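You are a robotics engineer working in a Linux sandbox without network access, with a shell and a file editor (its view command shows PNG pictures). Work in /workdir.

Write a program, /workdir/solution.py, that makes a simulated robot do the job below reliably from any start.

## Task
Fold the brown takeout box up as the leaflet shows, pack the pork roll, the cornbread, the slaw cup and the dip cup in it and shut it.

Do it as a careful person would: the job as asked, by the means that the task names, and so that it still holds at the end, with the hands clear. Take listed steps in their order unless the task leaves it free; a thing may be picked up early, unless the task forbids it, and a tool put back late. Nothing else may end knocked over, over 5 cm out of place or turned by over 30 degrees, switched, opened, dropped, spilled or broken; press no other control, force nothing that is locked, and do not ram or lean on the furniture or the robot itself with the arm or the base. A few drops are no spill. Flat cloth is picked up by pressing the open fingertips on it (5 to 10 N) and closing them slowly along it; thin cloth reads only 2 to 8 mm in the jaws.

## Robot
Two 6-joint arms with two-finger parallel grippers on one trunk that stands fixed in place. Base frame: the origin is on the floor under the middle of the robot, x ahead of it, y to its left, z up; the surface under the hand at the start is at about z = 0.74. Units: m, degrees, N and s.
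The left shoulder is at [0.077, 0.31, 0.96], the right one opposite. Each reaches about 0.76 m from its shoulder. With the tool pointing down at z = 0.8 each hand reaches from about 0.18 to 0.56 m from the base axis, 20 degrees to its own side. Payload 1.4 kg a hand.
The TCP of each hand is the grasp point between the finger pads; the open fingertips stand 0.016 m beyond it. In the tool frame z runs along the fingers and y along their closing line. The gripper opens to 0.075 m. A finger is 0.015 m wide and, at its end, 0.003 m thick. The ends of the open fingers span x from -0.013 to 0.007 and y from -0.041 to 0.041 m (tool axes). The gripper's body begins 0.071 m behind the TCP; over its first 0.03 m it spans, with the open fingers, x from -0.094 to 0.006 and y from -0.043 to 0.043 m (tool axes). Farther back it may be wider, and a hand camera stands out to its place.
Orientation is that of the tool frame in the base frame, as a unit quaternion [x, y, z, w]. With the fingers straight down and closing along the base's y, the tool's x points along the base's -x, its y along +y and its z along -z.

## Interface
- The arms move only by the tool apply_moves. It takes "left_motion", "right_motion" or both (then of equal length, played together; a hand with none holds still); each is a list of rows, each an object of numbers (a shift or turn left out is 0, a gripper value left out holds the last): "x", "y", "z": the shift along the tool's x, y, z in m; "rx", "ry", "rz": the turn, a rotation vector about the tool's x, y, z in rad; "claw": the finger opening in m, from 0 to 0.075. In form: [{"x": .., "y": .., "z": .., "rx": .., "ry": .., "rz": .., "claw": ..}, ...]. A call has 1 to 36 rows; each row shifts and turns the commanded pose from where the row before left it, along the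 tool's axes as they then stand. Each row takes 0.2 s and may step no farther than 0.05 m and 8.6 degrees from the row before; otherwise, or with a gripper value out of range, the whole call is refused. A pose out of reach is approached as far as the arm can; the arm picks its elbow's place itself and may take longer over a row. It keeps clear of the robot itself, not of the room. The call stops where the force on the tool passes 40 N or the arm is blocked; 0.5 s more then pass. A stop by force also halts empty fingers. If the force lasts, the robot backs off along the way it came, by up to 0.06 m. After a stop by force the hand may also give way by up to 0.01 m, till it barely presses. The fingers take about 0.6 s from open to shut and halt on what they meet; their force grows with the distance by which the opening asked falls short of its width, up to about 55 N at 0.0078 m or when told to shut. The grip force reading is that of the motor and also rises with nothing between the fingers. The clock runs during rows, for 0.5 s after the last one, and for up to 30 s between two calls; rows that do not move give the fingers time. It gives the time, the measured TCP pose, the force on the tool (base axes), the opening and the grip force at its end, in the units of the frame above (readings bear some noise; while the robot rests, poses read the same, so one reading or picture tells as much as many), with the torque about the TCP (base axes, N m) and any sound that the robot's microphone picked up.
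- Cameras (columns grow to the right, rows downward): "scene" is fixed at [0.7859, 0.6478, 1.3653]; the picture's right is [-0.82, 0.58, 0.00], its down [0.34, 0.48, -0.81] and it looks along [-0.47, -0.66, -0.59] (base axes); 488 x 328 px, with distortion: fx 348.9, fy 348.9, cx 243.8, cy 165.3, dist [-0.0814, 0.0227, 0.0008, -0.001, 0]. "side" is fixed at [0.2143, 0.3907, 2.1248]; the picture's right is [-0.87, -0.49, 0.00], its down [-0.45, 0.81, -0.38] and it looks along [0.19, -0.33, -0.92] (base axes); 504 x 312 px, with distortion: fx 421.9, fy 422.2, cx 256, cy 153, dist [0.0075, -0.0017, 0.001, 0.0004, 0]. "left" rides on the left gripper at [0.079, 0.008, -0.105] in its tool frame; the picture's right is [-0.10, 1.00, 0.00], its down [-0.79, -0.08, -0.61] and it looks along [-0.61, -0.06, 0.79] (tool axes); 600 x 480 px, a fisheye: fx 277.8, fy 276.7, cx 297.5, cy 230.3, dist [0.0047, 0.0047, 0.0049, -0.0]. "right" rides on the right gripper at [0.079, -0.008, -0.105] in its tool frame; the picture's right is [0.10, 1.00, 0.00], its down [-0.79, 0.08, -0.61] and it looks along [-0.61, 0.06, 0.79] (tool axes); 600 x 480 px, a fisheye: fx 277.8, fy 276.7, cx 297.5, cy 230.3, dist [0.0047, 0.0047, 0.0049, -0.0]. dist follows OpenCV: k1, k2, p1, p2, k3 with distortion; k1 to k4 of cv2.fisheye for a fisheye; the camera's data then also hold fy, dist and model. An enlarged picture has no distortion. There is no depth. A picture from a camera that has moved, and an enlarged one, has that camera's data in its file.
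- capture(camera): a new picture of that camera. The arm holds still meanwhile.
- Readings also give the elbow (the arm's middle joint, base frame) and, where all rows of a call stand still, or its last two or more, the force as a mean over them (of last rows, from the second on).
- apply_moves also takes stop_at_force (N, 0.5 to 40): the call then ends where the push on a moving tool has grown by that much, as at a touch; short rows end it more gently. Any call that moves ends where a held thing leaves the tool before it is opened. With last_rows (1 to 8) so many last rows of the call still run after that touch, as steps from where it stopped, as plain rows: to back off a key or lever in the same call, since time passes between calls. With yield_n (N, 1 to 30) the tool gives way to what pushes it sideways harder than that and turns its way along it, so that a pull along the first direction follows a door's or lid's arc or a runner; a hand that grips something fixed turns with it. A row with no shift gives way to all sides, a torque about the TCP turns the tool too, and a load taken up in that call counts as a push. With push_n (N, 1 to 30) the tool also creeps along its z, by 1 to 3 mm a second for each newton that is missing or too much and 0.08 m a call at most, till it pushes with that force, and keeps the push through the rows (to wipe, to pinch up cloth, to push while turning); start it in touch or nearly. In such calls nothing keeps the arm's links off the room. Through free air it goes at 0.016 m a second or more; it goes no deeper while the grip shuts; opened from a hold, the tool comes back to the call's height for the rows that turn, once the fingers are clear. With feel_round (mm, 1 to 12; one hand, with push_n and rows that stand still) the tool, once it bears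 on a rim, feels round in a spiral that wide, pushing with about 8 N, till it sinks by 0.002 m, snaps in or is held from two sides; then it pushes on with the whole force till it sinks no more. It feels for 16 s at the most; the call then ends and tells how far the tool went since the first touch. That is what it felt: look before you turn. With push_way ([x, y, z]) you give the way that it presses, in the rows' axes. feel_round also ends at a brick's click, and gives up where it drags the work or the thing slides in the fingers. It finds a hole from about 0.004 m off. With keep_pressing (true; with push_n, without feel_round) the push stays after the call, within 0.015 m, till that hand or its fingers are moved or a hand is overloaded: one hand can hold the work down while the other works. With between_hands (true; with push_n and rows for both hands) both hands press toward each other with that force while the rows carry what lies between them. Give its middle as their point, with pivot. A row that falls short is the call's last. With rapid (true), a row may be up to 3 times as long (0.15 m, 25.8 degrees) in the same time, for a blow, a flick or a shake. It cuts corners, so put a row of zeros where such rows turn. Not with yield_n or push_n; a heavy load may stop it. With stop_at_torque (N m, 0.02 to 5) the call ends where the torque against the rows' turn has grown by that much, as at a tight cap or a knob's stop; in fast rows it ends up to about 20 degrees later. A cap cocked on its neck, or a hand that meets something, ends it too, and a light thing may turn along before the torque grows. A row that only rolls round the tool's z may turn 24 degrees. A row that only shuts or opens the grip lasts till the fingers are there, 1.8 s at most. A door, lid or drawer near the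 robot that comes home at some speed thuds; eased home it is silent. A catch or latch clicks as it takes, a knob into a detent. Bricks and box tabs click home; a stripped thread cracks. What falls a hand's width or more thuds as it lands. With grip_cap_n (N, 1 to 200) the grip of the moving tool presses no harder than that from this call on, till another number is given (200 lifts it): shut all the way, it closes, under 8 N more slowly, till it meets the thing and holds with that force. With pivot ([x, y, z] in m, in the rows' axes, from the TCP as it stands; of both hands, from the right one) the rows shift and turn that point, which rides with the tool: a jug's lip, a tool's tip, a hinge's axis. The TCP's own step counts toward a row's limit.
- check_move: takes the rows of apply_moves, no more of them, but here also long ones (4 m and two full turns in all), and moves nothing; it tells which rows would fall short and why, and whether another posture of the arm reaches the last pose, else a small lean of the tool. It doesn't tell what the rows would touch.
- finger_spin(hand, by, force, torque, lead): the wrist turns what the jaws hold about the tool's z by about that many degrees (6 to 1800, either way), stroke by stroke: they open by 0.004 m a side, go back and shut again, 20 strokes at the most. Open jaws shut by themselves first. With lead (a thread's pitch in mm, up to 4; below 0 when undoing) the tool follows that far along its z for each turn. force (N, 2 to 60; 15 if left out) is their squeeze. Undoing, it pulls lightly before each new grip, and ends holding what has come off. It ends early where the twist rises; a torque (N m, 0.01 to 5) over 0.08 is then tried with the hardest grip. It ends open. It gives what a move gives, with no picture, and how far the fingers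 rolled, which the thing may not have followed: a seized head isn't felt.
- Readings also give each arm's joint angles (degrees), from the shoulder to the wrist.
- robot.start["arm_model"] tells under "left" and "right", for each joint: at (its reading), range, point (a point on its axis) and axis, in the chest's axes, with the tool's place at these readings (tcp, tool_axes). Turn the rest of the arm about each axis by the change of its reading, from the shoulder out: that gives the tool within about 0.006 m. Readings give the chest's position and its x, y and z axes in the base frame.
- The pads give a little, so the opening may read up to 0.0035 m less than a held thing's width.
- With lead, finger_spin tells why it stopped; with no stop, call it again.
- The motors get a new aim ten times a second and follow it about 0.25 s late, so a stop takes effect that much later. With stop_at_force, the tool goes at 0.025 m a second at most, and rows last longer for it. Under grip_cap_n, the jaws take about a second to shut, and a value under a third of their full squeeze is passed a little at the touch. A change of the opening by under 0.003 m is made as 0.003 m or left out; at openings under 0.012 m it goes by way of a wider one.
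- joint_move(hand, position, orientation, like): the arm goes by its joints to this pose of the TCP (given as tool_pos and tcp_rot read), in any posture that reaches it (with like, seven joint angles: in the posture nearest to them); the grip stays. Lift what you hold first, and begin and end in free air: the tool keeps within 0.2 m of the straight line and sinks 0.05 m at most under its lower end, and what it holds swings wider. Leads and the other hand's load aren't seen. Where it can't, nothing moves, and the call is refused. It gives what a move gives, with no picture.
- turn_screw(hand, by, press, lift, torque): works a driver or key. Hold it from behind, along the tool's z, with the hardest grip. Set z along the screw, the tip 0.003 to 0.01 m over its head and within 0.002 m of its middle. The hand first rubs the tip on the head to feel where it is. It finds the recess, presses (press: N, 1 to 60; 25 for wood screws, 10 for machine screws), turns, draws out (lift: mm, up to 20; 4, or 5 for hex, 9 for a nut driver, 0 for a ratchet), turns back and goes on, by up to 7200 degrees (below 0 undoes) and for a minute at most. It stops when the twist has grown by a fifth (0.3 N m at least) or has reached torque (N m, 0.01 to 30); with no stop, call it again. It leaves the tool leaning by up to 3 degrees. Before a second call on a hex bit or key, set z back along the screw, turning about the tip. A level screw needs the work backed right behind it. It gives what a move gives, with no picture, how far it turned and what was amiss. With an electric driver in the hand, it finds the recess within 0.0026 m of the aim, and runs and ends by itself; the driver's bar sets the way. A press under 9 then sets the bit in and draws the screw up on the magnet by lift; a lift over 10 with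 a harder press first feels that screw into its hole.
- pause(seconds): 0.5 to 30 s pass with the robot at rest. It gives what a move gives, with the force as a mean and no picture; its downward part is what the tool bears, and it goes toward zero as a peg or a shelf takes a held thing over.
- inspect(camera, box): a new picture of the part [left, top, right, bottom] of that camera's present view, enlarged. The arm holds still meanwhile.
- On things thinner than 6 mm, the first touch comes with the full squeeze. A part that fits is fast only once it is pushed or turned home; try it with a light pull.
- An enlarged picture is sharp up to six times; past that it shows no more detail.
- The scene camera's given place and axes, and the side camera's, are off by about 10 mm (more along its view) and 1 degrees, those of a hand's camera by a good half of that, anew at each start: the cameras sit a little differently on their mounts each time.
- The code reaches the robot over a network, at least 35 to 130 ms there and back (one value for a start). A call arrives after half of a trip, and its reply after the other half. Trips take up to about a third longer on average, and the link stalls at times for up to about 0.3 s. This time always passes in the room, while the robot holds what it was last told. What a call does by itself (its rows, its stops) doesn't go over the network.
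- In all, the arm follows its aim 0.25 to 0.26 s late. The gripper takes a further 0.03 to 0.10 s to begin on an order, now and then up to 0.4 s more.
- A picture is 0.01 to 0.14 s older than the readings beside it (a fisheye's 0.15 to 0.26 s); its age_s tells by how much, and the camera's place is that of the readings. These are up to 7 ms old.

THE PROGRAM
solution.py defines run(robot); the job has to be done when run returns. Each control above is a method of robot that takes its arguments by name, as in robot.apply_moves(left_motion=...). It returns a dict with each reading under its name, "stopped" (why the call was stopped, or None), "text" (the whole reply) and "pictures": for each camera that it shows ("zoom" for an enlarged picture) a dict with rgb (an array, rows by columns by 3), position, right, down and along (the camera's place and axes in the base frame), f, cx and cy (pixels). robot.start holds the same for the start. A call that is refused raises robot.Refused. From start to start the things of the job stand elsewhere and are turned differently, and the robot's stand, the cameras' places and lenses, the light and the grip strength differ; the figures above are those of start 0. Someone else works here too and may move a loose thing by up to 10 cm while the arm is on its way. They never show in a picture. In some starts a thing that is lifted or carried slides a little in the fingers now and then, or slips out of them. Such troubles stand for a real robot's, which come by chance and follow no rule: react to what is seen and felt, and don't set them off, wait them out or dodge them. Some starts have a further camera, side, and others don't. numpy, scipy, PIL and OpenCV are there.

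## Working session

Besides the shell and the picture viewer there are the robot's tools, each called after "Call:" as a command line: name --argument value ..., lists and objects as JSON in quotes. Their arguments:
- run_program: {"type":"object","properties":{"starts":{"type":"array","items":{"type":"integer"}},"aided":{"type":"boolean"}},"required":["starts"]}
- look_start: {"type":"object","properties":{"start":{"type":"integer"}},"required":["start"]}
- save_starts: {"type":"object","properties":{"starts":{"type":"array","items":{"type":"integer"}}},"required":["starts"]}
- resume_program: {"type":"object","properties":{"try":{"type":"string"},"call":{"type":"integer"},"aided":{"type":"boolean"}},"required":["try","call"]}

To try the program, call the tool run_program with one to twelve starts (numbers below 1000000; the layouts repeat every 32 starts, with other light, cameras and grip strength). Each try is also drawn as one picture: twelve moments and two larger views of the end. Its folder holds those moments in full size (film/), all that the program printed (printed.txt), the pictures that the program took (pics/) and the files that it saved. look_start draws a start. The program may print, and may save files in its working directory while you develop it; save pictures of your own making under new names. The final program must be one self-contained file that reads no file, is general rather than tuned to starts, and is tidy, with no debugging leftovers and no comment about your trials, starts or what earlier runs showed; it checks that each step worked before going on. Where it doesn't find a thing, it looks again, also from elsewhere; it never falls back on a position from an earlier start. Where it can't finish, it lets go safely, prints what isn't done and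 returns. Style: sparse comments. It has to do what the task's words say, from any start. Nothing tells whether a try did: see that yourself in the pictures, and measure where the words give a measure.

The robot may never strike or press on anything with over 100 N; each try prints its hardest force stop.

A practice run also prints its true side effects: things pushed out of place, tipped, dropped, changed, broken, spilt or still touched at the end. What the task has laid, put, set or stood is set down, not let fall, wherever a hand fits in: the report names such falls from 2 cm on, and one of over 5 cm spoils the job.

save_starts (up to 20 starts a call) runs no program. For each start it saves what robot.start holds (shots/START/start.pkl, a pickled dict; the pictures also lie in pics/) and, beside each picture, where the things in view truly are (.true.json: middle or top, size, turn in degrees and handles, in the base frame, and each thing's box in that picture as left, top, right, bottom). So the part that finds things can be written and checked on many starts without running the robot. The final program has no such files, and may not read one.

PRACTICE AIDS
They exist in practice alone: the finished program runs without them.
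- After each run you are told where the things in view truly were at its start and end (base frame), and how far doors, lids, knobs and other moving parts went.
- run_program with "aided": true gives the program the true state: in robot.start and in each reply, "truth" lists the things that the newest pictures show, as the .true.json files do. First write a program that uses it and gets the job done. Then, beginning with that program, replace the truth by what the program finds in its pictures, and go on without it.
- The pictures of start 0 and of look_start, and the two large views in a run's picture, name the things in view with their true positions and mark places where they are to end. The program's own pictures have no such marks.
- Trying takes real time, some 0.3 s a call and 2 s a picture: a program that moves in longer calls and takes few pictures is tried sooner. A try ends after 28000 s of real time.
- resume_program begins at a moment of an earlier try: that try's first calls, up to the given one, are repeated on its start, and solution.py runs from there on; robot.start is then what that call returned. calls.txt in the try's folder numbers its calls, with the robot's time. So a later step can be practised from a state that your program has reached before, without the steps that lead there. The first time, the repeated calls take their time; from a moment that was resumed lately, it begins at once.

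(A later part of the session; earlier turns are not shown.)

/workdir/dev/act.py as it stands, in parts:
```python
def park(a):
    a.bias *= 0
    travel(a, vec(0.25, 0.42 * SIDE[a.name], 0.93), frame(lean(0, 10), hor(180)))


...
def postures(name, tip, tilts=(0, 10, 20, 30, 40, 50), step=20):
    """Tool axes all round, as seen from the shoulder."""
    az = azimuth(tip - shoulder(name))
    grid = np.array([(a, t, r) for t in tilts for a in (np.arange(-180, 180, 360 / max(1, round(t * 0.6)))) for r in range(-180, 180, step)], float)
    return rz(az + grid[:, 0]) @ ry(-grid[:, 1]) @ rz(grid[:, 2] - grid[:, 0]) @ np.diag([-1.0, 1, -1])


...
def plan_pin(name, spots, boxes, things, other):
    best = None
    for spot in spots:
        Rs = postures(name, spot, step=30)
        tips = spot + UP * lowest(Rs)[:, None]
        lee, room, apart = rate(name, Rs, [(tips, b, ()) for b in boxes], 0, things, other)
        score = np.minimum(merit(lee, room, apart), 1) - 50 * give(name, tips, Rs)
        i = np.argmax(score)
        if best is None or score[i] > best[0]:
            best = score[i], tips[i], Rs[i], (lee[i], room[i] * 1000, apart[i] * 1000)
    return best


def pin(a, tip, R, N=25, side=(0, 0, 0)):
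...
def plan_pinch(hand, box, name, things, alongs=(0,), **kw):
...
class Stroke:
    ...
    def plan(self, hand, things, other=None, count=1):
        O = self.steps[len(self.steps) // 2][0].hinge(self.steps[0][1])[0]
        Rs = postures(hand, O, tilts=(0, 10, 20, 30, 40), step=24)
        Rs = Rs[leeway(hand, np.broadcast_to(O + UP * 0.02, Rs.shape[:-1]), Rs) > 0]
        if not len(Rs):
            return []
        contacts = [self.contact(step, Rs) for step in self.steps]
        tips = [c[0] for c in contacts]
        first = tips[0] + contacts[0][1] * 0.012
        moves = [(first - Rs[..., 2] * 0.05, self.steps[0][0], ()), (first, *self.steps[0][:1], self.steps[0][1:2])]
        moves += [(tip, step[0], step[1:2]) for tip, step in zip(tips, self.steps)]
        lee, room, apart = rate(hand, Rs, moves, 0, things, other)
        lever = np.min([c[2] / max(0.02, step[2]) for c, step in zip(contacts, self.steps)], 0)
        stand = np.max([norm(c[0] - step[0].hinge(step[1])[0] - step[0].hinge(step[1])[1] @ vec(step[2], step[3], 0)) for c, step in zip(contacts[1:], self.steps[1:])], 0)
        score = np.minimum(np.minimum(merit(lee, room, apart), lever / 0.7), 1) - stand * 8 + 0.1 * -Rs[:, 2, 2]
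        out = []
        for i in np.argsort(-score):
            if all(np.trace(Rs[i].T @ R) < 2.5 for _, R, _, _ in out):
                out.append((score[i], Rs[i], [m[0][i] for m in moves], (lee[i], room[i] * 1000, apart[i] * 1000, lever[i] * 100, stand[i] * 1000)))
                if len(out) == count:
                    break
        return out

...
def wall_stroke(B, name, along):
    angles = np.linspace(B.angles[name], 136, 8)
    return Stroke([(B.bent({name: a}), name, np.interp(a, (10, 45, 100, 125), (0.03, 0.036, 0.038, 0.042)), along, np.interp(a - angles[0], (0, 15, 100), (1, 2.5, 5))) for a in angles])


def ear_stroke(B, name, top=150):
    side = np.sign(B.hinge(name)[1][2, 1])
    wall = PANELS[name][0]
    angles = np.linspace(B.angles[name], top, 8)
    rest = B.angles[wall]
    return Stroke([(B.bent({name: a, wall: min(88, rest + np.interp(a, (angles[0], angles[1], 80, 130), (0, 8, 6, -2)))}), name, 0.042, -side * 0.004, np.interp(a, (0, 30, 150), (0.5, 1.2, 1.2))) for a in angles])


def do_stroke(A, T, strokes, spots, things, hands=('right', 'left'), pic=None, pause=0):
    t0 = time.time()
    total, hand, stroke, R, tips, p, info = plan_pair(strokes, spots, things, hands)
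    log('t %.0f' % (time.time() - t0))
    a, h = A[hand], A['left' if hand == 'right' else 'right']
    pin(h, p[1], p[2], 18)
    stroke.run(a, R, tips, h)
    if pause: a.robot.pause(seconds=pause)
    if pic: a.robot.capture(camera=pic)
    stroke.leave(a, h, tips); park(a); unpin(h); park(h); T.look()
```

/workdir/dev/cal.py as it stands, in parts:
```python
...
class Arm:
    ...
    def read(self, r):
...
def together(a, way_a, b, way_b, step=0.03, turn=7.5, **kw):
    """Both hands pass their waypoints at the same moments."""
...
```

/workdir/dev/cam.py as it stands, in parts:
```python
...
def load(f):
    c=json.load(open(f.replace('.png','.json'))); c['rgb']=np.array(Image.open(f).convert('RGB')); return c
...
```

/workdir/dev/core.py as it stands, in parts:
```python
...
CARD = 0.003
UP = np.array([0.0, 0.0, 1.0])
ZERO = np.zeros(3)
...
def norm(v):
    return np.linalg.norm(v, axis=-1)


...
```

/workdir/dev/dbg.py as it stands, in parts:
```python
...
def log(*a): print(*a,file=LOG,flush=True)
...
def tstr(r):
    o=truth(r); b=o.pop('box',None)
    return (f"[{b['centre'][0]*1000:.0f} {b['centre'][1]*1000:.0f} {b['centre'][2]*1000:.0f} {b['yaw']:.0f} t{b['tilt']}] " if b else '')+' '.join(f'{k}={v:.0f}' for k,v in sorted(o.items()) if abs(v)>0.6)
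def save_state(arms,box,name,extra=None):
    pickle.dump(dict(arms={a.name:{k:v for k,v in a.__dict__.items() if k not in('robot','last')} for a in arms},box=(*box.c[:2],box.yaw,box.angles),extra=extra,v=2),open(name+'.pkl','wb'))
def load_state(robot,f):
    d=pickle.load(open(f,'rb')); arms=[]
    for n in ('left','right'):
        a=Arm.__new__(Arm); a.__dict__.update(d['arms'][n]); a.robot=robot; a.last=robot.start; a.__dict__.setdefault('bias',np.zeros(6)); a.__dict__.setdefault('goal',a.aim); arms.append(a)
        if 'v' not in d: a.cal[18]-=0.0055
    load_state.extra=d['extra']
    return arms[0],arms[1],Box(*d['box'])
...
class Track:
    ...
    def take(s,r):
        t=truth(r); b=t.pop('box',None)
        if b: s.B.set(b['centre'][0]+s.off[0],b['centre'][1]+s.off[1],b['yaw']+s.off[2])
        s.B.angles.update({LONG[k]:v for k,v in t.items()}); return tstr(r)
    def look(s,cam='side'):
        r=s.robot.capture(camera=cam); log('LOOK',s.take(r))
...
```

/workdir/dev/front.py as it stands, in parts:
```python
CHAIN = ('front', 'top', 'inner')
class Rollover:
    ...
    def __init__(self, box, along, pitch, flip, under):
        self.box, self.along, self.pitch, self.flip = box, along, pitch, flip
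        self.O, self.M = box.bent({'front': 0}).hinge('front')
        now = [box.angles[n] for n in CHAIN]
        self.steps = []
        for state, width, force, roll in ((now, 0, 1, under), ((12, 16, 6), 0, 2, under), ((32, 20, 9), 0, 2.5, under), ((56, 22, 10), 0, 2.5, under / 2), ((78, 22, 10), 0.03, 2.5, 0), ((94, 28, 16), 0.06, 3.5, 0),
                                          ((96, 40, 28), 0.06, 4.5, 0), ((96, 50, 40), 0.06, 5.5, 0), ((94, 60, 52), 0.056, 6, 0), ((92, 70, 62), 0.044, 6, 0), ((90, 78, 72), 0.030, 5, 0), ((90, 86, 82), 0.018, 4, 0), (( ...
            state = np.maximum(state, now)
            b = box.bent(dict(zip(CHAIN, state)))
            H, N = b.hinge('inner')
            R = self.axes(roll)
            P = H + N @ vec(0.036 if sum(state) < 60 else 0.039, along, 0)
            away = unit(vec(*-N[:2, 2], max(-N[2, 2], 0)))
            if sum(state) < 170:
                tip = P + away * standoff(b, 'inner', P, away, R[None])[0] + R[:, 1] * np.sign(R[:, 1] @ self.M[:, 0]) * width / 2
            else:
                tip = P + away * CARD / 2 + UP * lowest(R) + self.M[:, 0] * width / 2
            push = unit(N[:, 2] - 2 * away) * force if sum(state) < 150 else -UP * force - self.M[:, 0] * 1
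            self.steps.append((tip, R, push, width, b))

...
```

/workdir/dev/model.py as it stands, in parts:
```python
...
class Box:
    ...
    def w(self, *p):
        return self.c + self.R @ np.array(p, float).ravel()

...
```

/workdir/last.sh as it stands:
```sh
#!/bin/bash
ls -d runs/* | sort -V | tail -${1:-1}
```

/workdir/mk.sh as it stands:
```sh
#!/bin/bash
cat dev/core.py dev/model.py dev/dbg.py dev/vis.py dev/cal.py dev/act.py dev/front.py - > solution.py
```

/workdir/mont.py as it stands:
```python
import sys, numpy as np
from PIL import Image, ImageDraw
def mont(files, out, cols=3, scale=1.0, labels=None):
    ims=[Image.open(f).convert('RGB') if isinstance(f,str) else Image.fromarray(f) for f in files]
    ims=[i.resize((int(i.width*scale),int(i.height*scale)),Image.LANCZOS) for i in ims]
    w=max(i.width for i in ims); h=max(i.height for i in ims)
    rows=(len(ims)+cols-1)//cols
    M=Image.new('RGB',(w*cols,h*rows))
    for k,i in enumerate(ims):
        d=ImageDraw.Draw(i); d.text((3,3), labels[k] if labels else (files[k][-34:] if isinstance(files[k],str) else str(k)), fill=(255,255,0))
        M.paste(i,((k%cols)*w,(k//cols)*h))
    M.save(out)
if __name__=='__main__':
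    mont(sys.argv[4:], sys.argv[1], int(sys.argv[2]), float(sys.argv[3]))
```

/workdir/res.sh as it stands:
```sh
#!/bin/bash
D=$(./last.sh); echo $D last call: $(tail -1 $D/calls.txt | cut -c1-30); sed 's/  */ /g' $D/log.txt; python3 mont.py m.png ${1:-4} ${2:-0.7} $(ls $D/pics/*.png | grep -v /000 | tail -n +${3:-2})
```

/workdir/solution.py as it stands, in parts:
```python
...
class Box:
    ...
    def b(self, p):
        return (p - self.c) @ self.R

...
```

```bash
cd /workdir; sed -n '/^def run/,$p' solution.py; ls runs | tail -12; ls start0/pics
```

```text
def run(robot):
    L,R,B=load_state(robot,'/workdir/runs/037_start17/s2.pkl'); A={'left':L,'right':R}
    things,off=load_state.extra; T=Track(robot,B,off)
    spots=[B.w(x,y,CARD) for x in (0.04,) for y in (-0.065,)]
    do_stroke(A,T,[wall_stroke(B,'near',0.0)],spots,things,hands=('right',),pause=15)
    for name in ('near front ear','far front ear'):
        spots=[B.w(x,y,CARD) for x in (0,0.07) for y in (-0.18,)]
        do_stroke(A,T,[ear_stroke(B,name,150)],spots,things,hands=('right',),pause=4)
        B.angles[name]=84
    p=plan_pinch('right',B,'inner',things,top=36); res=p.run(R,-2); T.take(R.last); park(R); T.look()
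    save_state([L,R],B,'s4',(things,T.off))
035_start17
036_start17
037_start17
038_start17
039_start17
040_start17
041_start17
042_start17
043_start17
043_start3
043_start8
044_start17
000_left.json
000_left.png
000_right.json
000_right.png
000_scene.json
000_scene.png
000_side.json
000_side.png
```

```bash
cd /workdir; python3 - <<'E'
import cv2,numpy as np
a=cv2.imread('start0/pics/000_scene.png');b=cv2.imread('start0/pics/000_side.png');print(a.shape,b.shape)
E
ls runs/040_start17 runs/040_start17/film; cat runs/040_start17/log.txt | cut -c1-220 | head -80; sed -n '/^def run/,$p' runs/040_start17/solution.py
```

```text
(328, 488, 3) (312, 504, 3)
runs/040_start17:
calls.txt
film
film.png
log.txt
pics
printed.txt
s3.pkl
solution.py

runs/040_start17/film:
00_299s.png
01_316s.png
02_333s.png
03_356s.png
04_376s.png
05_406s.png
06_406s.png
07_429s.png
08_452s.png
09_480s.png
10_487s.png
11_487s.png
pair 1.03 right near back ear [  29.   24. 1000.   91.    7.] z [-0.14, -0.31, -0.94] x [0.3, -0.92, 0.26] q [-35.  18. 144.  20.  20.  44.] | pin 0.86 [  70.  -180.     4.1] [ 44.  36. 120.] z [0.04, 0.17, -0.98] x [0.2
t 9
pin force 18.0
  stroke near back ear 41 f 1.2 behind -0.8 err [-1.6  3.2  3.1] pin [1.1 1.  0. ] [400 -217 743 175 t1] bw=-1 lfe=-1 rbe=35 rfe=-1 rs=84
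  stroke near back ear 82 f 1.1 behind 4.0 err [2.  4.  1.7] pin [-0.   0.2  0. ] [400 -217 742 175 t0] lbe=-1 rbe=76 rfe=-1 rs=79
  stroke near back ear 124 f 1.6 behind 0.0 err [ 1.7  1.7 -1.7] pin [-0.9 -0.3  0. ] [400 -217 742 175 t0] lbe=-1 rbe=125 rfe=-1 rs=70
  stroke near back ear 145 f 1.6 behind -0.9 err [ 0.9  1.5 -2.3] pin [-1.  -0.5  0. ] [400 -217 742 175 t0] lfe=-1 rbe=148 rfe=-1 rs=69
  stroke near back ear 145 f 1.5 behind -1.4 err [ 0.9  0.5 -2.3] pin [-0.9 -0.6  0. ] [400 -217 742 175 t0] lfe=-1 rbe=149 rfe=-1 rs=69
LOOK [400 -216 742 175 t0] lbe=-1 ls=81 rbe=79 rfe=-1 rs=63
pair 1.03 right far back ear [  17.   24. 1000.   92.    7.] z [0.02, -0.34, -0.94] x [-0.13, -0.93, 0.34] q [-20.  59.  68.  59.  19.  81.] | pin 0.86 [  70.  -180.     4.1] [ 44.  36. 158.] z [0.04, 0.17, -0.98] x [0.2
t 7
pin force 18.0
NOTE right right hand out of reach, approached as far as the arm can: row 15 (row 15: joint 4 at its end (1 is at the shoulder); short by 0.007 m and 2.0 degrees)
  stroke far back ear 41 f 1.2 behind -5.4 err [  2.9  -4.4 -10.1] pin [-1.7 -1.4  0. ] [394 -218 742 173 t0] bw=-1 lbe=42 ls=87 rbe=79 rfe=-1
  stroke far back ear 82 f 0.6 behind 0.3 err [ 0.7  0.2 -5.1] pin [ 0.1 -0.1  0. ] [393 -218 742 173 t0] lbe=88 ls=82 rbe=79 rfe=-1
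  stroke far back ear 124 f 0.6 behind 4.2 err [ 6.8  1.2 -3.1] pin [0.2 0.1 0. ] [393 -218 742 173 t0] lbe=132 ls=78 rbe=79 rfe=-1
  stroke far back ear 145 f 1.1 behind 2.7 err [0.9 2.3 6.2] pin [ 0.4 -0.   0. ] [393 -218 742 173 t0] lbe=149 lfe=-1 ls=68 rbe=79 rfe=-1
  stroke far back ear 145 f 1.4 behind 1.0 err [-0.4  1.4  6.5] pin [0.6 0.1 0. ] [393 -218 742 173 t0] lbe=150 lfe=-1 ls=68 rbe=79 rfe=-1
LOOK [393 -218 742 173 t0] lbe=80 ls=66 rbe=79 rfe=-1 rs=63
pair 1.00 right near front ear [  35.   15. 1000.   81.   11.] z [-0.33, -0.08, -0.94] x [-0.24, 0.97, -0.0] q [ 58.  25. 130.  13. -15. -41.] | pin 0.82 [  -0.  -180.     5.1] [27. 30. 52.] z [0.04, 0.34, -0.94] x [0.4,
t 12
pin force 18.0
NOTE right right hand out of reach, approached as far as the arm can: row 16 (row 16: the arm would meet the other arm; short by 0.012 m and 3.0 degrees)
NOTE right right hand out of reach, approached as far as the arm can: row 1 (row 1: the arm would meet the other arm; short by 0.018 m and 2.0 degrees)
  stroke near front ear 41 f 1.2 behind -1.4 err [0.5 0.4 2.1] pin [ 1.  -0.8  0. ] [393 -218 742 173 t0] fw=-1 lbe=80 lfe=-1 ls=66 rbe=79 rfe=28 rs=80
  stroke near front ear 82 f 1.0 behind 1.2 err [ 2.5 -1.5 -0.3] pin [ 0.1 -0.6  0. ] [393 -218 742 173 t0] fw=-1 iw=1 lbe=80 lfe=-1 ls=66 rbe=79 rfe=76 rs=80
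  stroke near front ear 124 f 1.2 behind 5.0 err [-1.9 -5.4  0.9] pin [-0.2 -0.6  0. ] [393 -218 742 173 t0] fw=-1 iw=1 lbe=80 lfe=-1 ls=66 rbe=79 rfe=132 rs=80
  stroke near front ear 145 f 1.8 behind -1.6 err [ 0.9 -0.1 -0.8] pin [-0.6 -0.5  0. ] [393 -218 741 173 t0] lbe=80 lfe=-1 ls=66 rbe=79 rfe=157 rs=70
  stroke near front ear 145 f 1.6 behind -1.6 err [ 0.6  0.4 -0.8] pin [-0.5 -0.5  0. ] [393 -218 741 173 t0] lbe=80 lfe=-1 ls=66 rbe=79 rfe=156 rs=69
LOOK [393 -218 742 173 t0] lbe=80 ls=66 rbe=79 rfe=84 rs=64
pair 0.95 right far front ear [  18.   19. 1000.   82.   18.] z [-0.28, 0.19, -0.94] x [-0.53, 0.78, 0.32] q [ 33.  63.  60.  51. -19. -87.] | pin 0.78 [  70. -180.    6.] [59. 24. 43.] z [-0.63, 0.14, -0.77] x [0.19, -0
t 8
pin force 14.0
  stroke far front ear 42 f 1.2 behind -13.8 err [  5.2  13.8 -16.4] pin [-1.  -1.6  0. ] [393 -218 742 173 t0] lbe=80 lfe=52 ls=92 rbe=79 rfe=84 rs=64
  stroke far front ear 83 f 0.0 behind -1.6 err [ 6.8 -0.3 -6.9] pin [-0.8 -1.1  0. ] [393 -218 742 173 t0] lbe=80 lfe=85 ls=88 rbe=79 rfe=84 rs=64
  stroke far front ear 124 f 0.0 behind -0.7 err [ 9.1  4.6 -4.6] pin [-0.7 -1.   0. ] [393 -218 742 173 t0] lbe=80 lfe=128 ls=77 rbe=79 rfe=84 rs=64
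  stroke far front ear 145 f 0.0 behind 2.2 err [6.  4.5 0.5] pin [-1.1 -1.1  0. ] [393 -218 742 173 t0] lbe=80 lfe=146 ls=73 rbe=79 rfe=84 rs=64
  stroke far front ear 145 f 0.3 behind 1.1 err [-2.2 -1.9  4.4] pin [-0.7 -0.7  0. ] [393 -218 742 173 t0] lbe=80 lfe=148 ls=70 rbe=79 rfe=84 rs=64
LOOK [393 -218 742 173 t0] lbe=80 ls=70 rbe=79 rfe=84 rs=64
def run(robot):
    L,R,B=load_state(robot,'/workdir/runs/037_start17/s2.pkl'); A={'left':L,'right':R}
    things,off=load_state.extra; T=Track(robot,B,off)
    for name in ('near back ear','far back ear','near front ear','far front ear'):
        spots=[B.w(x,y,CARD) for x in (-0.07,0,0.07) for y in (-0.18,-0.06)]
        do_stroke(A,T,[ear_stroke(B,name,145)],spots,things,hands=('right',))
    robot.capture(camera='scene')
    save_state([L,R],B,'s3',(things,T.off))
```

View /workdir/m2.png

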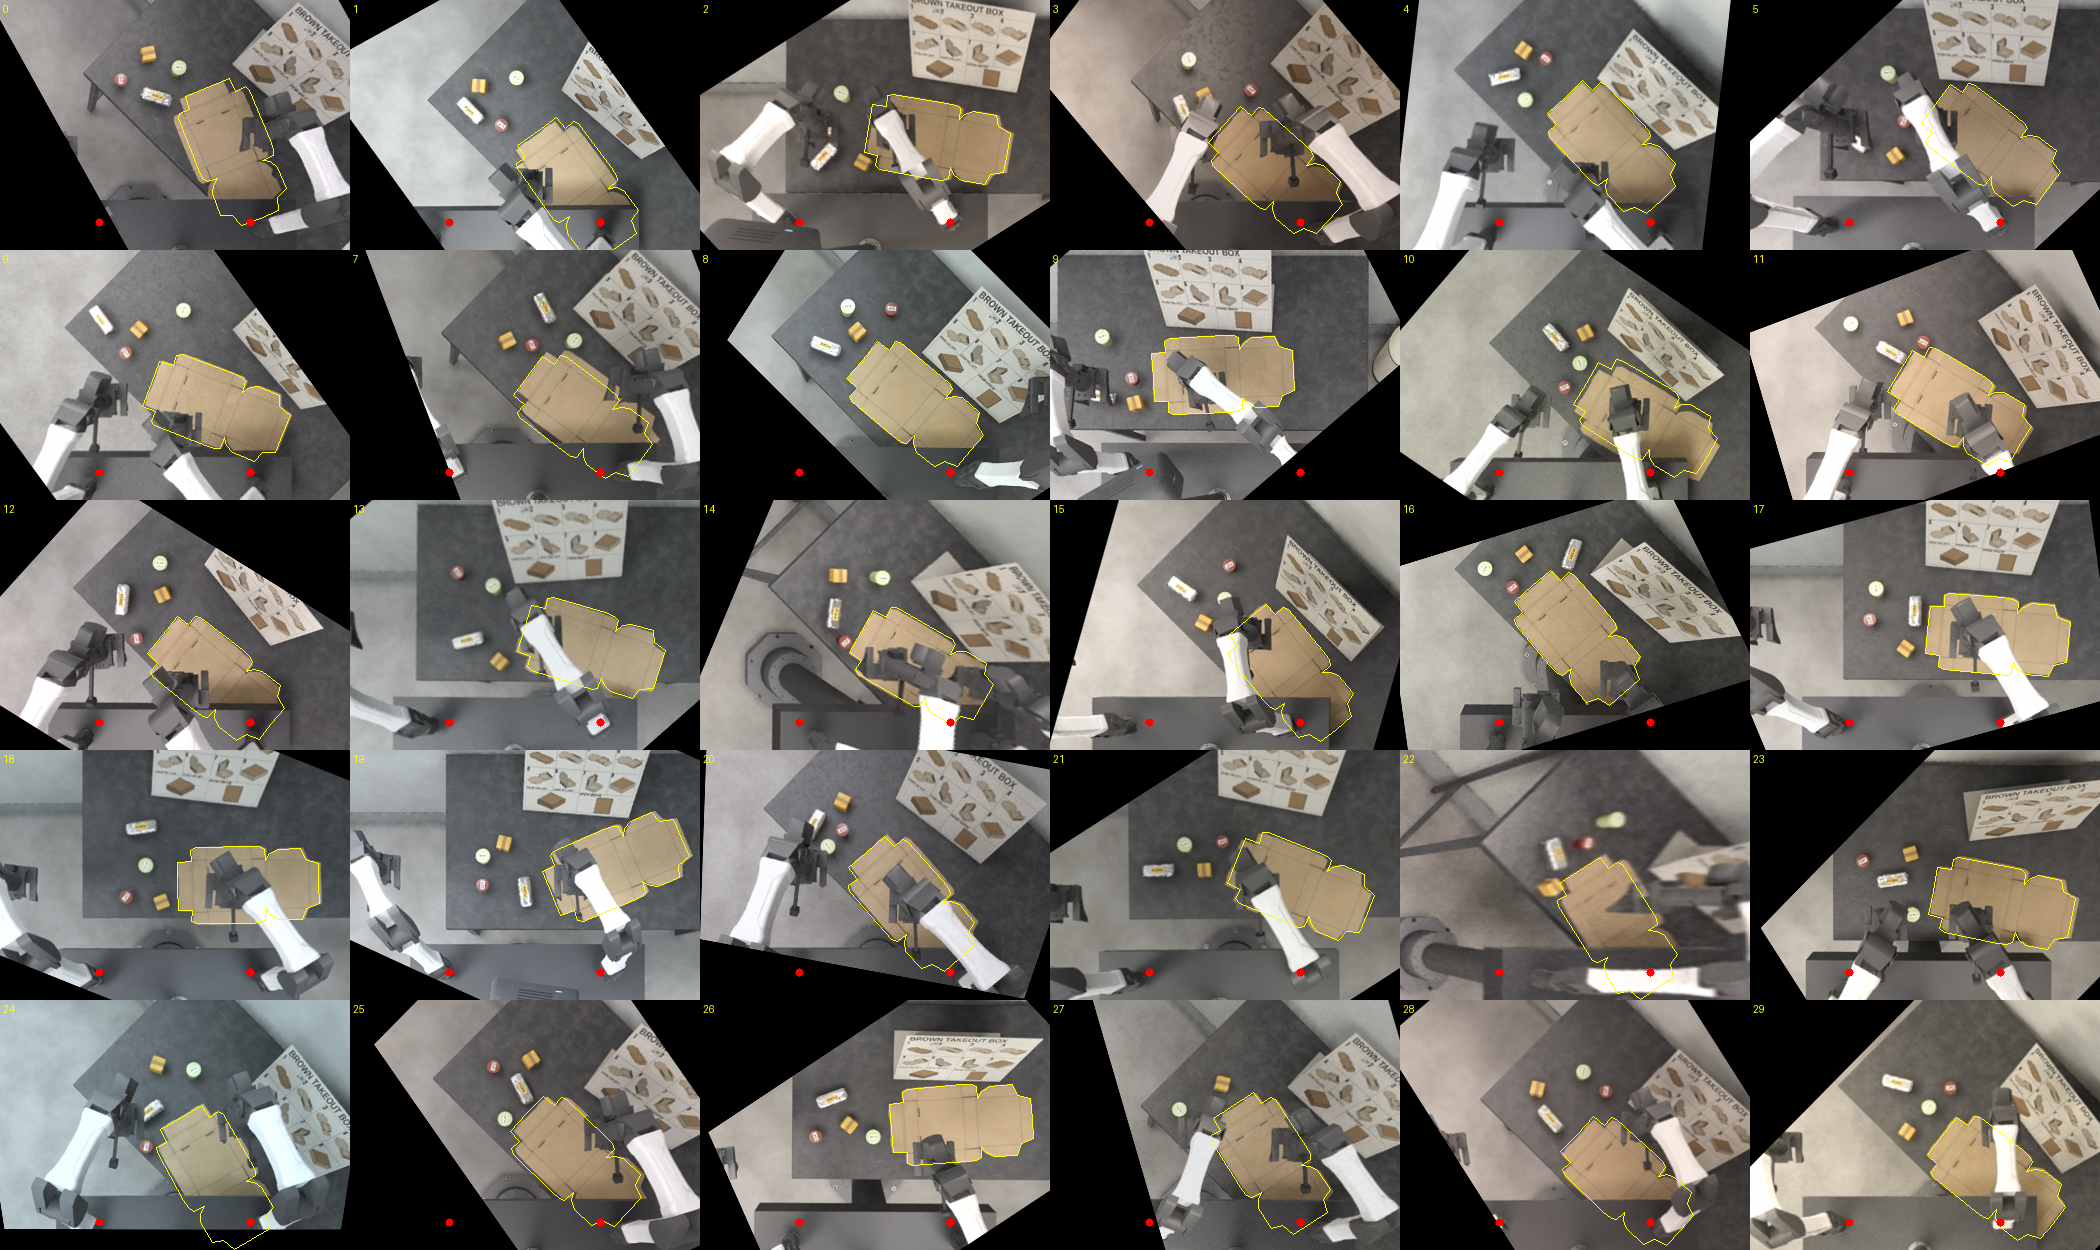

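```bash
cd /workdir; cut -c1-200 runs/044_start17/log.txt | head -24; echo; cut -c1-220 runs/041_start17/log.txt | tail -18; python3 - <<'E'
import json
d=json.load(open('shots/17/'+[f for f in __import__('os').listdir('shots/17') if 'true' in f][0])) if any('true' in f for f in __import__('os').listdir('shots/17')) else None
print(str(d)[:1500])
E
ls shots/17 shots/17/pics
```

```text
pair 0.99 right near [  19.   41. 1000.  102.    8.] z [-0.16, -0.08, -0.98] x [0.15, -0.99, 0.05] q [ 11.   2. 153.  15.   2.  98.] | pin 0.74 [ 40. -65.   5.] [26. 15. 50.] z [0.0, 0.5, -0.87] x [0.
t 3
pin force 12.5
  stroke near 83 f 1.9 behind -14.8 err [-11.7  -4.6   4.5] pin [2.9 0.8 0. ] [397 -220 741 174 t0] lbe=-1 lfe=-1 ls=81 rbe=-1 rfe=-1 rs=96
  stroke near 101 f 1.1 behind -4.0 err [-3.3 -2.7  2.6] pin [1.3 0.8 0. ] [397 -220 741 174 t0] lbe=-1 lfe=-1 ls=81 rbe=-1 rfe=-1 rs=106
  stroke near 118 f 1.1 behind 0.1 err [ 1.1 -2.2 -0.1] pin [0.9 0.6 0. ] [397 -220 741 174 t0] lbe=-1 lfe=-1 ls=81 rbe=-1 rfe=-1 rs=118
  stroke near 136 f 1.6 behind 1.0 err [ 2.1 -0.7  0.2] pin [0.9 0.5 0. ] [397 -220 741 174 t0] lbe=-1 lfe=-1 ls=81 rbe=-1 rfe=-1 rs=134
  stroke near 136 f 1.7 behind 0.8 err [ 1.9 -0.5  0.2] pin [1.  0.5 0. ] [397 -220 741 174 t0] lbe=-1 lfe=-1 ls=81 rbe=-1 rfe=-1 rs=134
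LOOK [397 -220 741 174 t0] lbe=-1 ls=81 rbe=-1 rfe=-1 rs=79
pair 0.55 right near front ear [  23.   17. 1000.   85.   21.] z [0.34, 0.07, -0.94] x [-0.55, 0.82, -0.14] q [ 45.  40. 100.  56.  13. -76.] | pin 0.30 [   0.  -180.     6.6] [17. 12. 21.] z [0.25, 0
t 8
pin force 17.5
NOTE right right hand out of reach, approached as far as the arm can: row 18 (row 18: the arm would meet the other arm; short by 0.036 m and 0.0 degrees)
NOTE right right hand out of reach, approached as far as the arm can: row 1 (row 1: the arm would meet the other arm; short by 0.024 m and 1.0 degrees)
NOTE right right hand out of reach, approached as far as the arm can: row 1 (row 1: the arm would meet the other arm; short by 0.027 m and 1.0 degrees)
NOTE right right hand out of reach, approached as far as the arm can: row 1 (row 1: the arm would meet the other arm; short by 0.029 m and 1.0 degrees)
NOTE right right hand out of reach, approached as far as the arm can: row 1 (row 1: the arm would meet the other arm; short by 0.029 m and 1.0 degrees)
NOTE right right hand out of reach, approached as far as the arm can: row 1 (row 1: the arm would meet the other arm; short by 0.008 m and 0.0 degrees)
NOTE right hand out of reach, approached as far as the arm can: row 1 (row 1: the arm would meet the other arm; short by 0.019 m and 1.0 degrees)
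  stroke near front ear 20 f 1.0 behind 13.8 err [ 18.3   3.3 113.2] pin [0.8 0.9 0. ] [397 -221 742 174 t0] lbe=-1 lfe=-1 ls=81 rbe=-1 rfe=-1 rs=79
NOTE right hand out of reach, approached as far as the arm can: row 10 (row 10: the arm would meet the other arm; short by 0.008 m and 0.0 degrees) | the right forearm leant on something, up to 6 N | 
NOTE right right hand out of reach, approached as far as the arm can: row 4 (row 4: joint 4 at its end (1 is at the shoulder); short by 0.009 m and 0.0 degrees)
NOTE left left hand out of reach, approached as far as the arm can: row 3 (row 3: the arm would meet the other arm; short by 0.012 m and 0.0 degrees)
LOOK [397 -221 742 174 t0] lbe=-1 lfe=-1 ls=81 rbe=-1 rfe=-1 rs=76

right 0 -10 1 0.95 lee 38 room 18 pin 0.06 [60.  -0.   6.9] [ 5. 10. 16.]
right 0.025 -10 1 0.95 lee 41 room 16 pin -0.03 [60. 30.  7.] [16.  6. 13.]
32.82569217681885
pin force 18.0
[np.float64(14.0), np.float64(9.6), np.float64(8.0)] err [ 1.1 -6.7 -8.8] w 0 [392 -222 741 173 t0] fw=6 iw=4 lbe=80 lfe=79 ls=70 rbe=78 rfe=84 rs=64 top=14
[np.float64(30.0), np.float64(10.0), np.float64(10.0)] err [  0.7 -10.2  -9.4] w 0 [392 -222 741 173 t0] fw=13 iw=10 lbe=80 lfe=79 ls=70 rbe=78 rfe=84 rs=64 top=22
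[np.float64(48.0), np.float64(12.0), np.float64(12.0)] err [1.1 5.1 9.4] w 0 [392 -222 741 173 t0] fw=45 iw=11 lbe=80 lfe=79 ls=70 rbe=78 rfe=84 rs=64 top=23
[np.float64(62.0), np.float64(16.0), np.float64(14.0)] err [ 0.4  8.  10.9] w 30 [392 -222 741 173 t0] fw=64 iw=10 lbe=80 lfe=79 ls=70 rbe=78 rfe=84 rs=64 top=22
[np.float64(74.0), np.float64(24.0), np.float64(20.0)] err [ 0.3 11.4  8.9] w 60 [392 -222 741 173 t0] fw=84 iw=9 lbe=80 lfe=87 ls=70 rbe=78 rfe=88 rs=64 top=21
[np.float64(80.0), np.float64(34.0), np.float64(28.0)] err [ 0.8 11.4  9.6] w 60 [392 -222 741 173 t0] fw=96 iw=10 lbe=80 lfe=107 ls=71 rbe=78 rfe=106 rs=65 top=22
[np.float64(84.0), np.float64(48.0), np.float64(40.0)] err [ 0.4 11.8 11.1] w 60 [392 -222 741 173 t0] fw=99 iw=15 lbe=80 lfe=122 ls=70 rbe=78 rfe=121 rs=68 top=38
[np.float64(86.0), np.float64(58.0), np.float64(52.0)] err [ 0.8 12.9 21.3] w 56 [392 -222 741 173 t0] fw=100 iw=16 lbe=80 lfe=126 ls=70 rbe=78 rfe=127 rs=70 top=44
[np.float64(88.0), np.float64(68.0), np.float64(62.0)] err [ 0.7 16.4 30.5] w 46 [392 -222 741 173 t0] fw=100 iw=19 lbe=80 lfe=131 ls=72 rbe=78 rfe=132 rs=71 top=46
[np.float64(90.0), np.float64(78.0), np.float64(72.0)] err [ 0.3 25.8 40.1] w 30 [392 -222 741 173 t0] fw=100 iw=21 lbe=80 lfe=133 ls=72 rbe=78 rfe=134 rs=72 top=46
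[np.float64(90.0), np.float64(86.0), np.float64(82.0)] err [-1.7 35.4 44.9] w 17 [392 -222 741 173 t0] fw=100 iw=22 lbe=80 lfe=134 ls=73 rbe=78 rfe=135 rs=72 top=47
[np.float64(90.0), np.float64(90.0), np.float64(90.0)] err [-2.2 41.2 46.6] w 9 [392 -222 741 173 t0] fw=100 iw=22 lbe=80 lfe=136 ls=73 rbe=78 rfe=136 rs=73 top=48
w 0.0 
LOOK [392 -222 741 173 t0] lbe=80 ls=73 rbe=78 rfe=84 rs=74
None
shots/17:
pics
start.pkl

shots/17/pics:
000_left.json
000_left.png
000_left.true.json
000_right.json
000_right.png
000_right.true.json
000_scene.json
000_scene.png
000_scene.true.json
000_side.json
000_side.png
000_side.true.json
```

```bash
cd /workdir; python3 - <<'E'
import re
s=open('dev/act.py').read()
s=s.replace("Rs = postures(name, spot, step=30)\n        tips","Rs = postures(name, spot, step=24)\n        tips")
s=s.replace("Rs = postures(hand, O, tilts=(0, 10, 20, 30, 40), step=24)","Rs = postures(hand, O, tilts=(0, 10, 20, 30, 40), step=20)")
s=s.replace("pin(h, p[1], p[2], 18)\n    stroke.run","assert total > 0.7\n    pin(h, p[1], p[2], 11)\n    stroke.run")
s=s.replace("np.interp(a - angles[0], (0, 15, 100), (1, 2.5, 5))","np.interp(a - angles[0], (0, 15, 100), (0.3, 1, 2.5))")
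s=s.replace("np.interp(a, (0, 30, 150), (0.5, 1.2, 1.2))","np.interp(a, (0, 30, 150), (0.2, 0.5, 0.8))")
open('dev/act.py','w').write(s)
s=open('dev/front.py').read()
a=s.index("        for state, width, force, roll in"); b=s.index("            state = np.maximum")
s=s[:a]+'''        for state, width, force, roll in ((now, 0, 0.5, under), ((6, 15, 5), 0, 1, under), ((14, 24, 10), 0, 1.5, under), ((26, 33, 16), 0, 1.5, under), ((42, 40, 22), 0, 1.5, under / 2), ((58, 46, 26), 0.03, 1.5, 0), ((74, 50, 30), 0.06, 2, 0), ((84, 56, 38), 0.06, 2.5, 0),
                                          ((88, 64, 48), 0.06, 3, 0), ((89, 72, 60), 0.05, 3, 0), ((90, 80, 72), 0.036, 3, 0), ((90, 86, 82), 0.02, 2, 0), ((90, 90, 90), 0.008, 1, 0)):
'''+s[b:]
s+='''

def follow(a, h, way, look=None):
    spot, grip = h.goal
    anchor, counter, drift = h.pos, np.zeros(3), np.zeros(3)
    for k, (tip, R, push, width, b) in enumerate(way):
        for again in range(3):
            moved = (h.pos - anchor) * [1, 1, 0]
            counter -= moved * 60
            together(a, [(tip + moved + drift, R, push, ZERO, width, 2)], h, [(spot, grip, counter - push * [1, 1, 0] - UP * h.load)], step=0.02, grip_cap_n=30)
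            error = tip + (h.pos - anchor) * [1, 1, 0] - a.pos
            drift = np.clip(drift + 0.7 * error, -0.025, 0.025)
            r = look() if look and again == 0 else a.last
            log([int(b.angles[n]) for n in CHAIN], 'err', -error @ b.R * 1000, 'push', a.push @ b.R, 'w %.0f' % (a.width * 1000), tstr(r))
            if a.short: return False
            if norm(error) < 0.006: break
    return True
'''
open('dev/front.py','w').write(s)
E
./mk.sh <<'E'
def run(robot):
    L,R,B=load_state(robot,'/workdir/runs/037_start17/s2.pkl'); A={'left':L,'right':R}
    things,off=load_state.extra; T=Track(robot,B,off)
    spots=[B.w(x,y,CARD) for x in (0.04,) for y in (-0.065,)]
    do_stroke(A,T,[wall_stroke(B,'near',0.0)],spots,things,hands=('right',),pause=15)
    for name in ('near front ear','far front ear'):
        spots=[B.w(x,y,CARD) for x in (-0.07,0,0.07) for y in (-0.18,-0.06)]
        do_stroke(A,T,[ear_stroke(B,name,150)],spots,things,hands=('right',),pause=4)
        B.angles[name]=84
    start=-2
    for k in range(3):
        p=plan_pinch('right',B,'inner',things,top=36); res=p.run(R,start); start+={'high':-0.9,'low':0.9}.get(res,0)
        T.take(R.last); park(R); T.look()
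        if res=='lifted': break
    save_state([L,R],B,'s4',(things,T.off))
E
```

```text
(no output)
```

Call:
resume_program --try "037_start17" --call 132 --aided true

```text
start 17: the program ran to its end; ended at 456 s after 73 calls; force stops 0; side effects: none; picture: runs/045_start17/film.png
truly, at the start (base frame, m): brown takeout box middle [0.412, -0.213, 0.741], turned 175.0 degrees; pork roll middle [0.495, 0.037, 0.759], turned -2.0 degrees; brown takeout box inside top [0.412, -0.215, 0.743], turned 175.0 degrees; cornbread middle [0.349, 0.072, 0.757], turned 54.0 degrees; slaw cup middle [0.577, 0.185, 0.76], turned -172.0 degrees; dip cup middle [0.459, 0.211, 0.756], turned 15.0 degrees; brown takeout box right side middle [0.285, -0.203, 0.741], turned to 0.0 degrees (shut 90.0, open 0.0); brown takeout box right front ear middle [0.294, -0.086, 0.741], turned to -0.0 degrees (shut 90.0, open 0.0); brown takeout box front wall middle [0.422, -0.095, 0.741], turned to -0.0 degrees (shut 90.0, open 0.0); brown takeout box wall top middle [0.424, -0.066, 0.741], turned to -0.0 degrees (shut 90.0, open 0.0); brown takeout box right back ear middle [0.275, -0.32, 0.741], turned to 0.0 degrees (shut 90.0, open 0.0); brown takeout box inner wall middle [0.426, -0.036, 0.741], turned to -0.0 degrees (shut 90.0, open 0.0); brown takeout box back wall middle [0.403, -0.331, 0.741], turned to -0.0 degrees (shut 90.0, open 0.0); brown takeout box left side middle [0.54, -0.223, 0.741], turned to 0.0 degrees (shut 90.0, open 0.0); brown takeout box left front ear middle [0.549, -0.106, 0.741], turned to -0.0 degrees (shut 90.0, open 0.0); brown takeout box right lid wing middle [0.276, -0.438, 0.741], turned to 0.0 degrees (shut 90.0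, open 0.0)
truly, at the end (base frame, m): brown takeout box middle [0.424, -0.225, 0.742], turned 171.0 degrees; pork roll middle [0.495, 0.037, 0.759], turned -2.0 degrees; brown takeout box inside top [0.423, -0.227, 0.743], turned 171.0 degrees; cornbread middle [0.349, 0.072, 0.757], turned 54.0 degrees; slaw cup middle [0.577, 0.185, 0.76], turned -172.0 degrees; dip cup middle [0.459, 0.211, 0.756], turned 15.0 degrees; brown takeout box right lid wing middle [0.27, -0.438, 0.742], turned to 0.0 degrees (shut 90.0, open 0.0); brown takeout box right back ear middle [0.297, -0.324, 0.767], turned to -1.0 degrees (shut 90.0, open 0.0); brown takeout box lid middle [0.387, -0.453, 0.741], turned to 0.0 degrees (shut 90.0, open 0.0); brown takeout box back wall middle [0.405, -0.342, 0.742], turned to -0.0 degrees (shut 90.0, open 0.0); brown takeout box lid flap middle [0.369, -0.561, 0.741], turned to 0.0 degrees (shut 90.0, open 0.0); brown takeout box right side middle [0.316, -0.208, 0.767], turned to 74.4 degrees (shut 90.0, open 0.0); brown takeout box left back ear middle [0.51, -0.358, 0.768], turned to -1.0 degrees (shut 90.0, open 0.0); brown takeout box left lid wing middle [0.503, -0.476, 0.742], turned to 0.0 degrees (shut 90.0, open 0.0); brown takeout box left side middle [0.528, -0.242, 0.768], turned to 80.6 degrees (shut 90.0, open 0.0); brown takeout box right front ear middle [0.336, -0.092, 0.767], turned to 1.3 degrees (shut 90.0, open 0.0)
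truly, parts that move: brown takeout box right side turns from 90 (shut) to 0 (open) degrees: 0 at the start, 0 to 126.7 on the way, 74.4 at the end; brown takeout box right front ear turns from 90 (shut) to 0 (open) degrees: -0 at the start, -1.1 to 5.7 on the way, 1.3 at the end; brown takeout box front wall turns from 90 (shut) to 0 (open) degrees: -0 at the start, -0.1 to 0.1 on the way, -0 at the end; brown takeout box wall top turns from 90 (shut) to 0 (open) degrees: -0 at the start, -0.2 to 7 on the way, 0.7 at the end; brown takeout box right back ear turns from 90 (shut) to 0 (open) degrees: 0 at the start, -1.1 to 0 on the way, -1 at the end; brown takeout box inner wall turns from 90 (shut) to 0 (open) degrees: -0 at the start, -0.5 to 6.8 on the way, -0.5 at the end; brown takeout box back wall turns from 90 (shut) to 0 (open) degrees: -0 at the start, -0 to 0.1 on the way, -0 at the end; brown takeout box left side turns from 90 (shut) to 0 (open) degrees: 0 at the start, 0 to 81 on the way, 80.6 at the end
```

```bash
cd /workdir; ./res.sh 4 0.7 | cut -c1-210
```

```text
runs/045_start17 last call: 205 456.5 s capture
pair 0.98 right near [ 21. 20. 1000. 96. 7.] z [-0.02, -0.34, -0.94] x [-0.06, -0.94, 0.34] q [ -2. 10. 151. 16. 20. 97.] | pin 0.73 [ 40. -65. 4.7] [27. 16. 57.] z [0.0, 0.5, -0.87] x [0.97, -0.21, -0.12] q [-
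t 4
pin force 11.0
 stroke near 83 f 0.7 behind -7.9 err [-6.8 -1.1 2.3] pin [1.1 0.7 0. ] [397 -219 741 174 t0] lfe=-1 ls=81 rbe=-1 rfe=-1 rs=92
 stroke near 101 f 0.5 behind 0.7 err [1.1 0.2 1.2] pin [0.6 0.6 0. ] [397 -219 741 174 t0] lbe=-1 lfe=-1 ls=81 rbe=-1 rfe=-1 rs=100
 stroke near 118 f 0.9 behind 3.8 err [ 5.3 0.4 -0.5] pin [0.6 0.3 0. ] [397 -219 741 174 t0] lbe=-1 lfe=-1 ls=81 rbe=-1 rfe=-1 rs=112
 stroke near 136 f 1.7 behind 4.7 err [7.6 0.6 0.8] pin [1.8 0.9 0. ] [397 -219 741 174 t0] lbe=-1 lfe=-1 ls=81 rbe=-1 rfe=-1 rs=127
 stroke near 136 f 2.2 behind 4.3 err [7.6 0.7 0.7] pin [2.2 1. 0. ] [397 -219 741 174 t0] lbe=-1 lfe=-1 ls=81 rbe=-1 rfe=-1 rs=127
LOOK [398 -219 741 174 t0] lbe=-1 ls=81 rbe=-1 rfe=-1 rs=74
pair 1.00 right near front ear [ 43. 19. 1000. 78. 12.] z [-0.13, -0.11, -0.98] x [-0.2, 0.98, -0.09] q [ 50. 25. 124. 21. -2. -46.] | pin 0.76 [ -70. -180. 5.1] [17. 21. 48.] z [-0.29, 0.19, -0.94] x [0.65, -0
t 14
pin force 11.0
NOTE right right hand out of reach, approached as far as the arm can: row 16 (row 16: the arm would meet the other arm; short by 0.01 m and 3.0 degrees)
NOTE right hand out of reach, approached as far as the arm can: row 2 (row 2: the arm would meet the other arm; short by 0.011 m and 0.0 degrees)
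 stroke near front ear 20 f 0.4 behind 14.9 err [16.1 -0.1 -1.9] pin [ 0.2 -0.2 0. ] [397 -218 742 174 t0] lbe=-1 lfe=-1 ls=81 rbe=-1 rfe=6 rs=75
NOTE left hand out of reach, approached as far as the arm can: row 1 (row 1: the arm would meet the other arm; short by 0.008 m and 1.0 degrees) | right hand out of reach, approached as far as the arm can: row 
NOTE right right hand out of reach, approached as far as the arm can: row 1 (row 1: the arm would meet the other arm; short by 0.029 m and 0.0 degrees)
LOOK [402 -215 742 175 t0] lbe=-1 lfe=-1 ls=81 rbe=-1 rfe=2 rs=77
pair 0.99 right far front ear [ 17. 19. 1000. 97. 13.] z [-0.28, 0.2, -0.94] x [-0.52, 0.79, 0.32] q [ 34. 64. 59. 52. -19. -87.] | pin 0.77 [ 70. -180. 5.7] [59. 26. 43.] z [-0.62, 0.16, -0.77] x [0.08, -0.96,
t 7
NOTE left left hand out of reach, approached as far as the arm can: row 13 (row 13: the arm would meet the other arm; short by 0.033 m and 6.0 degrees) | the right forearm leant on something, up to 4 N
NOTE left left hand out of reach, approached as far as the arm can: row 1 (row 1: the arm would meet the other arm; short by 0.027 m and 4.0 degrees)
NOTE left left hand out of reach, approached as far as the arm can: row 1 (row 1: the arm would meet the other arm; short by 0.027 m and 4.0 degrees)
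NOTE left left hand out of reach, approached as far as the arm can: row 1 (row 1: the arm would meet the other arm; short by 0.029 m and 5.0 degrees)
NOTE left left hand out of reach, approached as far as the arm can: row 1 (row 1: the arm would meet the other arm; short by 0.028 m and 5.0 degrees)
pin force 11.0
NOTE left left hand out of reach, approached as far as the arm can: row 1 (row 1: the arm would meet the other arm; short by 0.004 m and 1.0 degrees)
NOTE left left hand out of reach, approached as far as the arm can: row 1 (row 1: the arm would meet the other arm; short by 0.019 m and 3.0 degrees)
NOTE right right hand out of reach, approached as far as the arm can: row 1 (row 1: the arm would meet the other arm; short by 0.038 m and 0.0 degrees)
NOTE right right hand out of reach, approached as far as the arm can: row 1 (row 1: the arm would meet the other arm; short by 0.028 m and 4.0 degrees)
NOTE right right hand out of reach, approached as far as the arm can: row 1 (row 1: the arm would meet the other arm; short by 0.027 m and 4.0 degrees)
NOTE right right hand out of reach, approached as far as the arm can: row 1 (row 1: the arm would meet the other arm; short by 0.029 m and 4.0 degrees)
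NOTE right right hand out of reach, approached as far as the arm can: row 1 (row 1: the arm would meet the other arm; short by 0.029 m and 4.0 degrees)
NOTE right right hand out of reach, approached as far as the arm can: row 1 (row 1: the arm would meet the other arm; short by 0.008 m and 1.0 degrees)
NOTE left hand out of reach, approached as far as the arm can: row 1 (row 1: the arm would meet the other arm; short by 0.01 m and 2.0 degrees) | right hand out of reach, approached as far as the arm can: row 1
 stroke far front ear 20 f 0.4 behind -203.5 err [216.1 3.3 -0.4] pin [ 0.1 -0.3 0. ] [403 -215 741 175 t0] lbe=-1 lfe=-1 ls=81 rbe=-1 rfe=2 rs=76
NOTE left hand out of reach, approached as far as the arm can: row 1 (row 1: the arm would meet the other arm; short by 0.019 m and 3.0 degrees)
NOTE right right hand out of reach, approached as far as the arm can: row 1 (row 1: the arm would meet the other arm; short by 0.035 m and 0.0 degrees)
NOTE left left hand out of reach, approached as far as the arm can: row 1 (row 1: the arm would meet the other arm; short by 0.019 m and 3.0 degrees)
LOOK [412 -221 742 173 t0] lbe=-1 lfe=-1 ls=81 rbe=-1 rfe=2 rs=75
plan inner score 0.82 -20 1 lee 47 room 11
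press A (-20.0 3.1 3.3) B (56.4 3.0 1.2) phi -1.8 w 74.5 F [-3. 3. 14.] [424 -222 741 171 t0] lbe=-1 lfe=-1 ls=81 rbe=-1 rfe=1 rs=74
close A (-20.0 1.4 3.5) B (52.0 1.1 1.6) phi -1.7 w 70.0 F [ 4. -1. 11.] [425 -221 742 171 t0] lbe=-1 lfe=-1 ls=81 rbe=-1 rfe=1 rs=74
roll9 A (-20.3 1.3 2.9) B (47.3 1.1 13.2) phi 8.4 w 66.4 F [ 5. 1. 17.] [425 -222 741 171 t0] iw=7 lbe=-1 lfe=-1 ls=81 rbe=-1 rfe=1 rs=74 top=7
inner lifted [424 -225 742 171 t0] lbe=-1 lfe=-1 ls=81 rbe=-1 rfe=1 rs=74 top=1
LOOK [424 -225 742 171 t0] lbe=-1 ls=81 rbe=-1 rfe=1 rs=74
```

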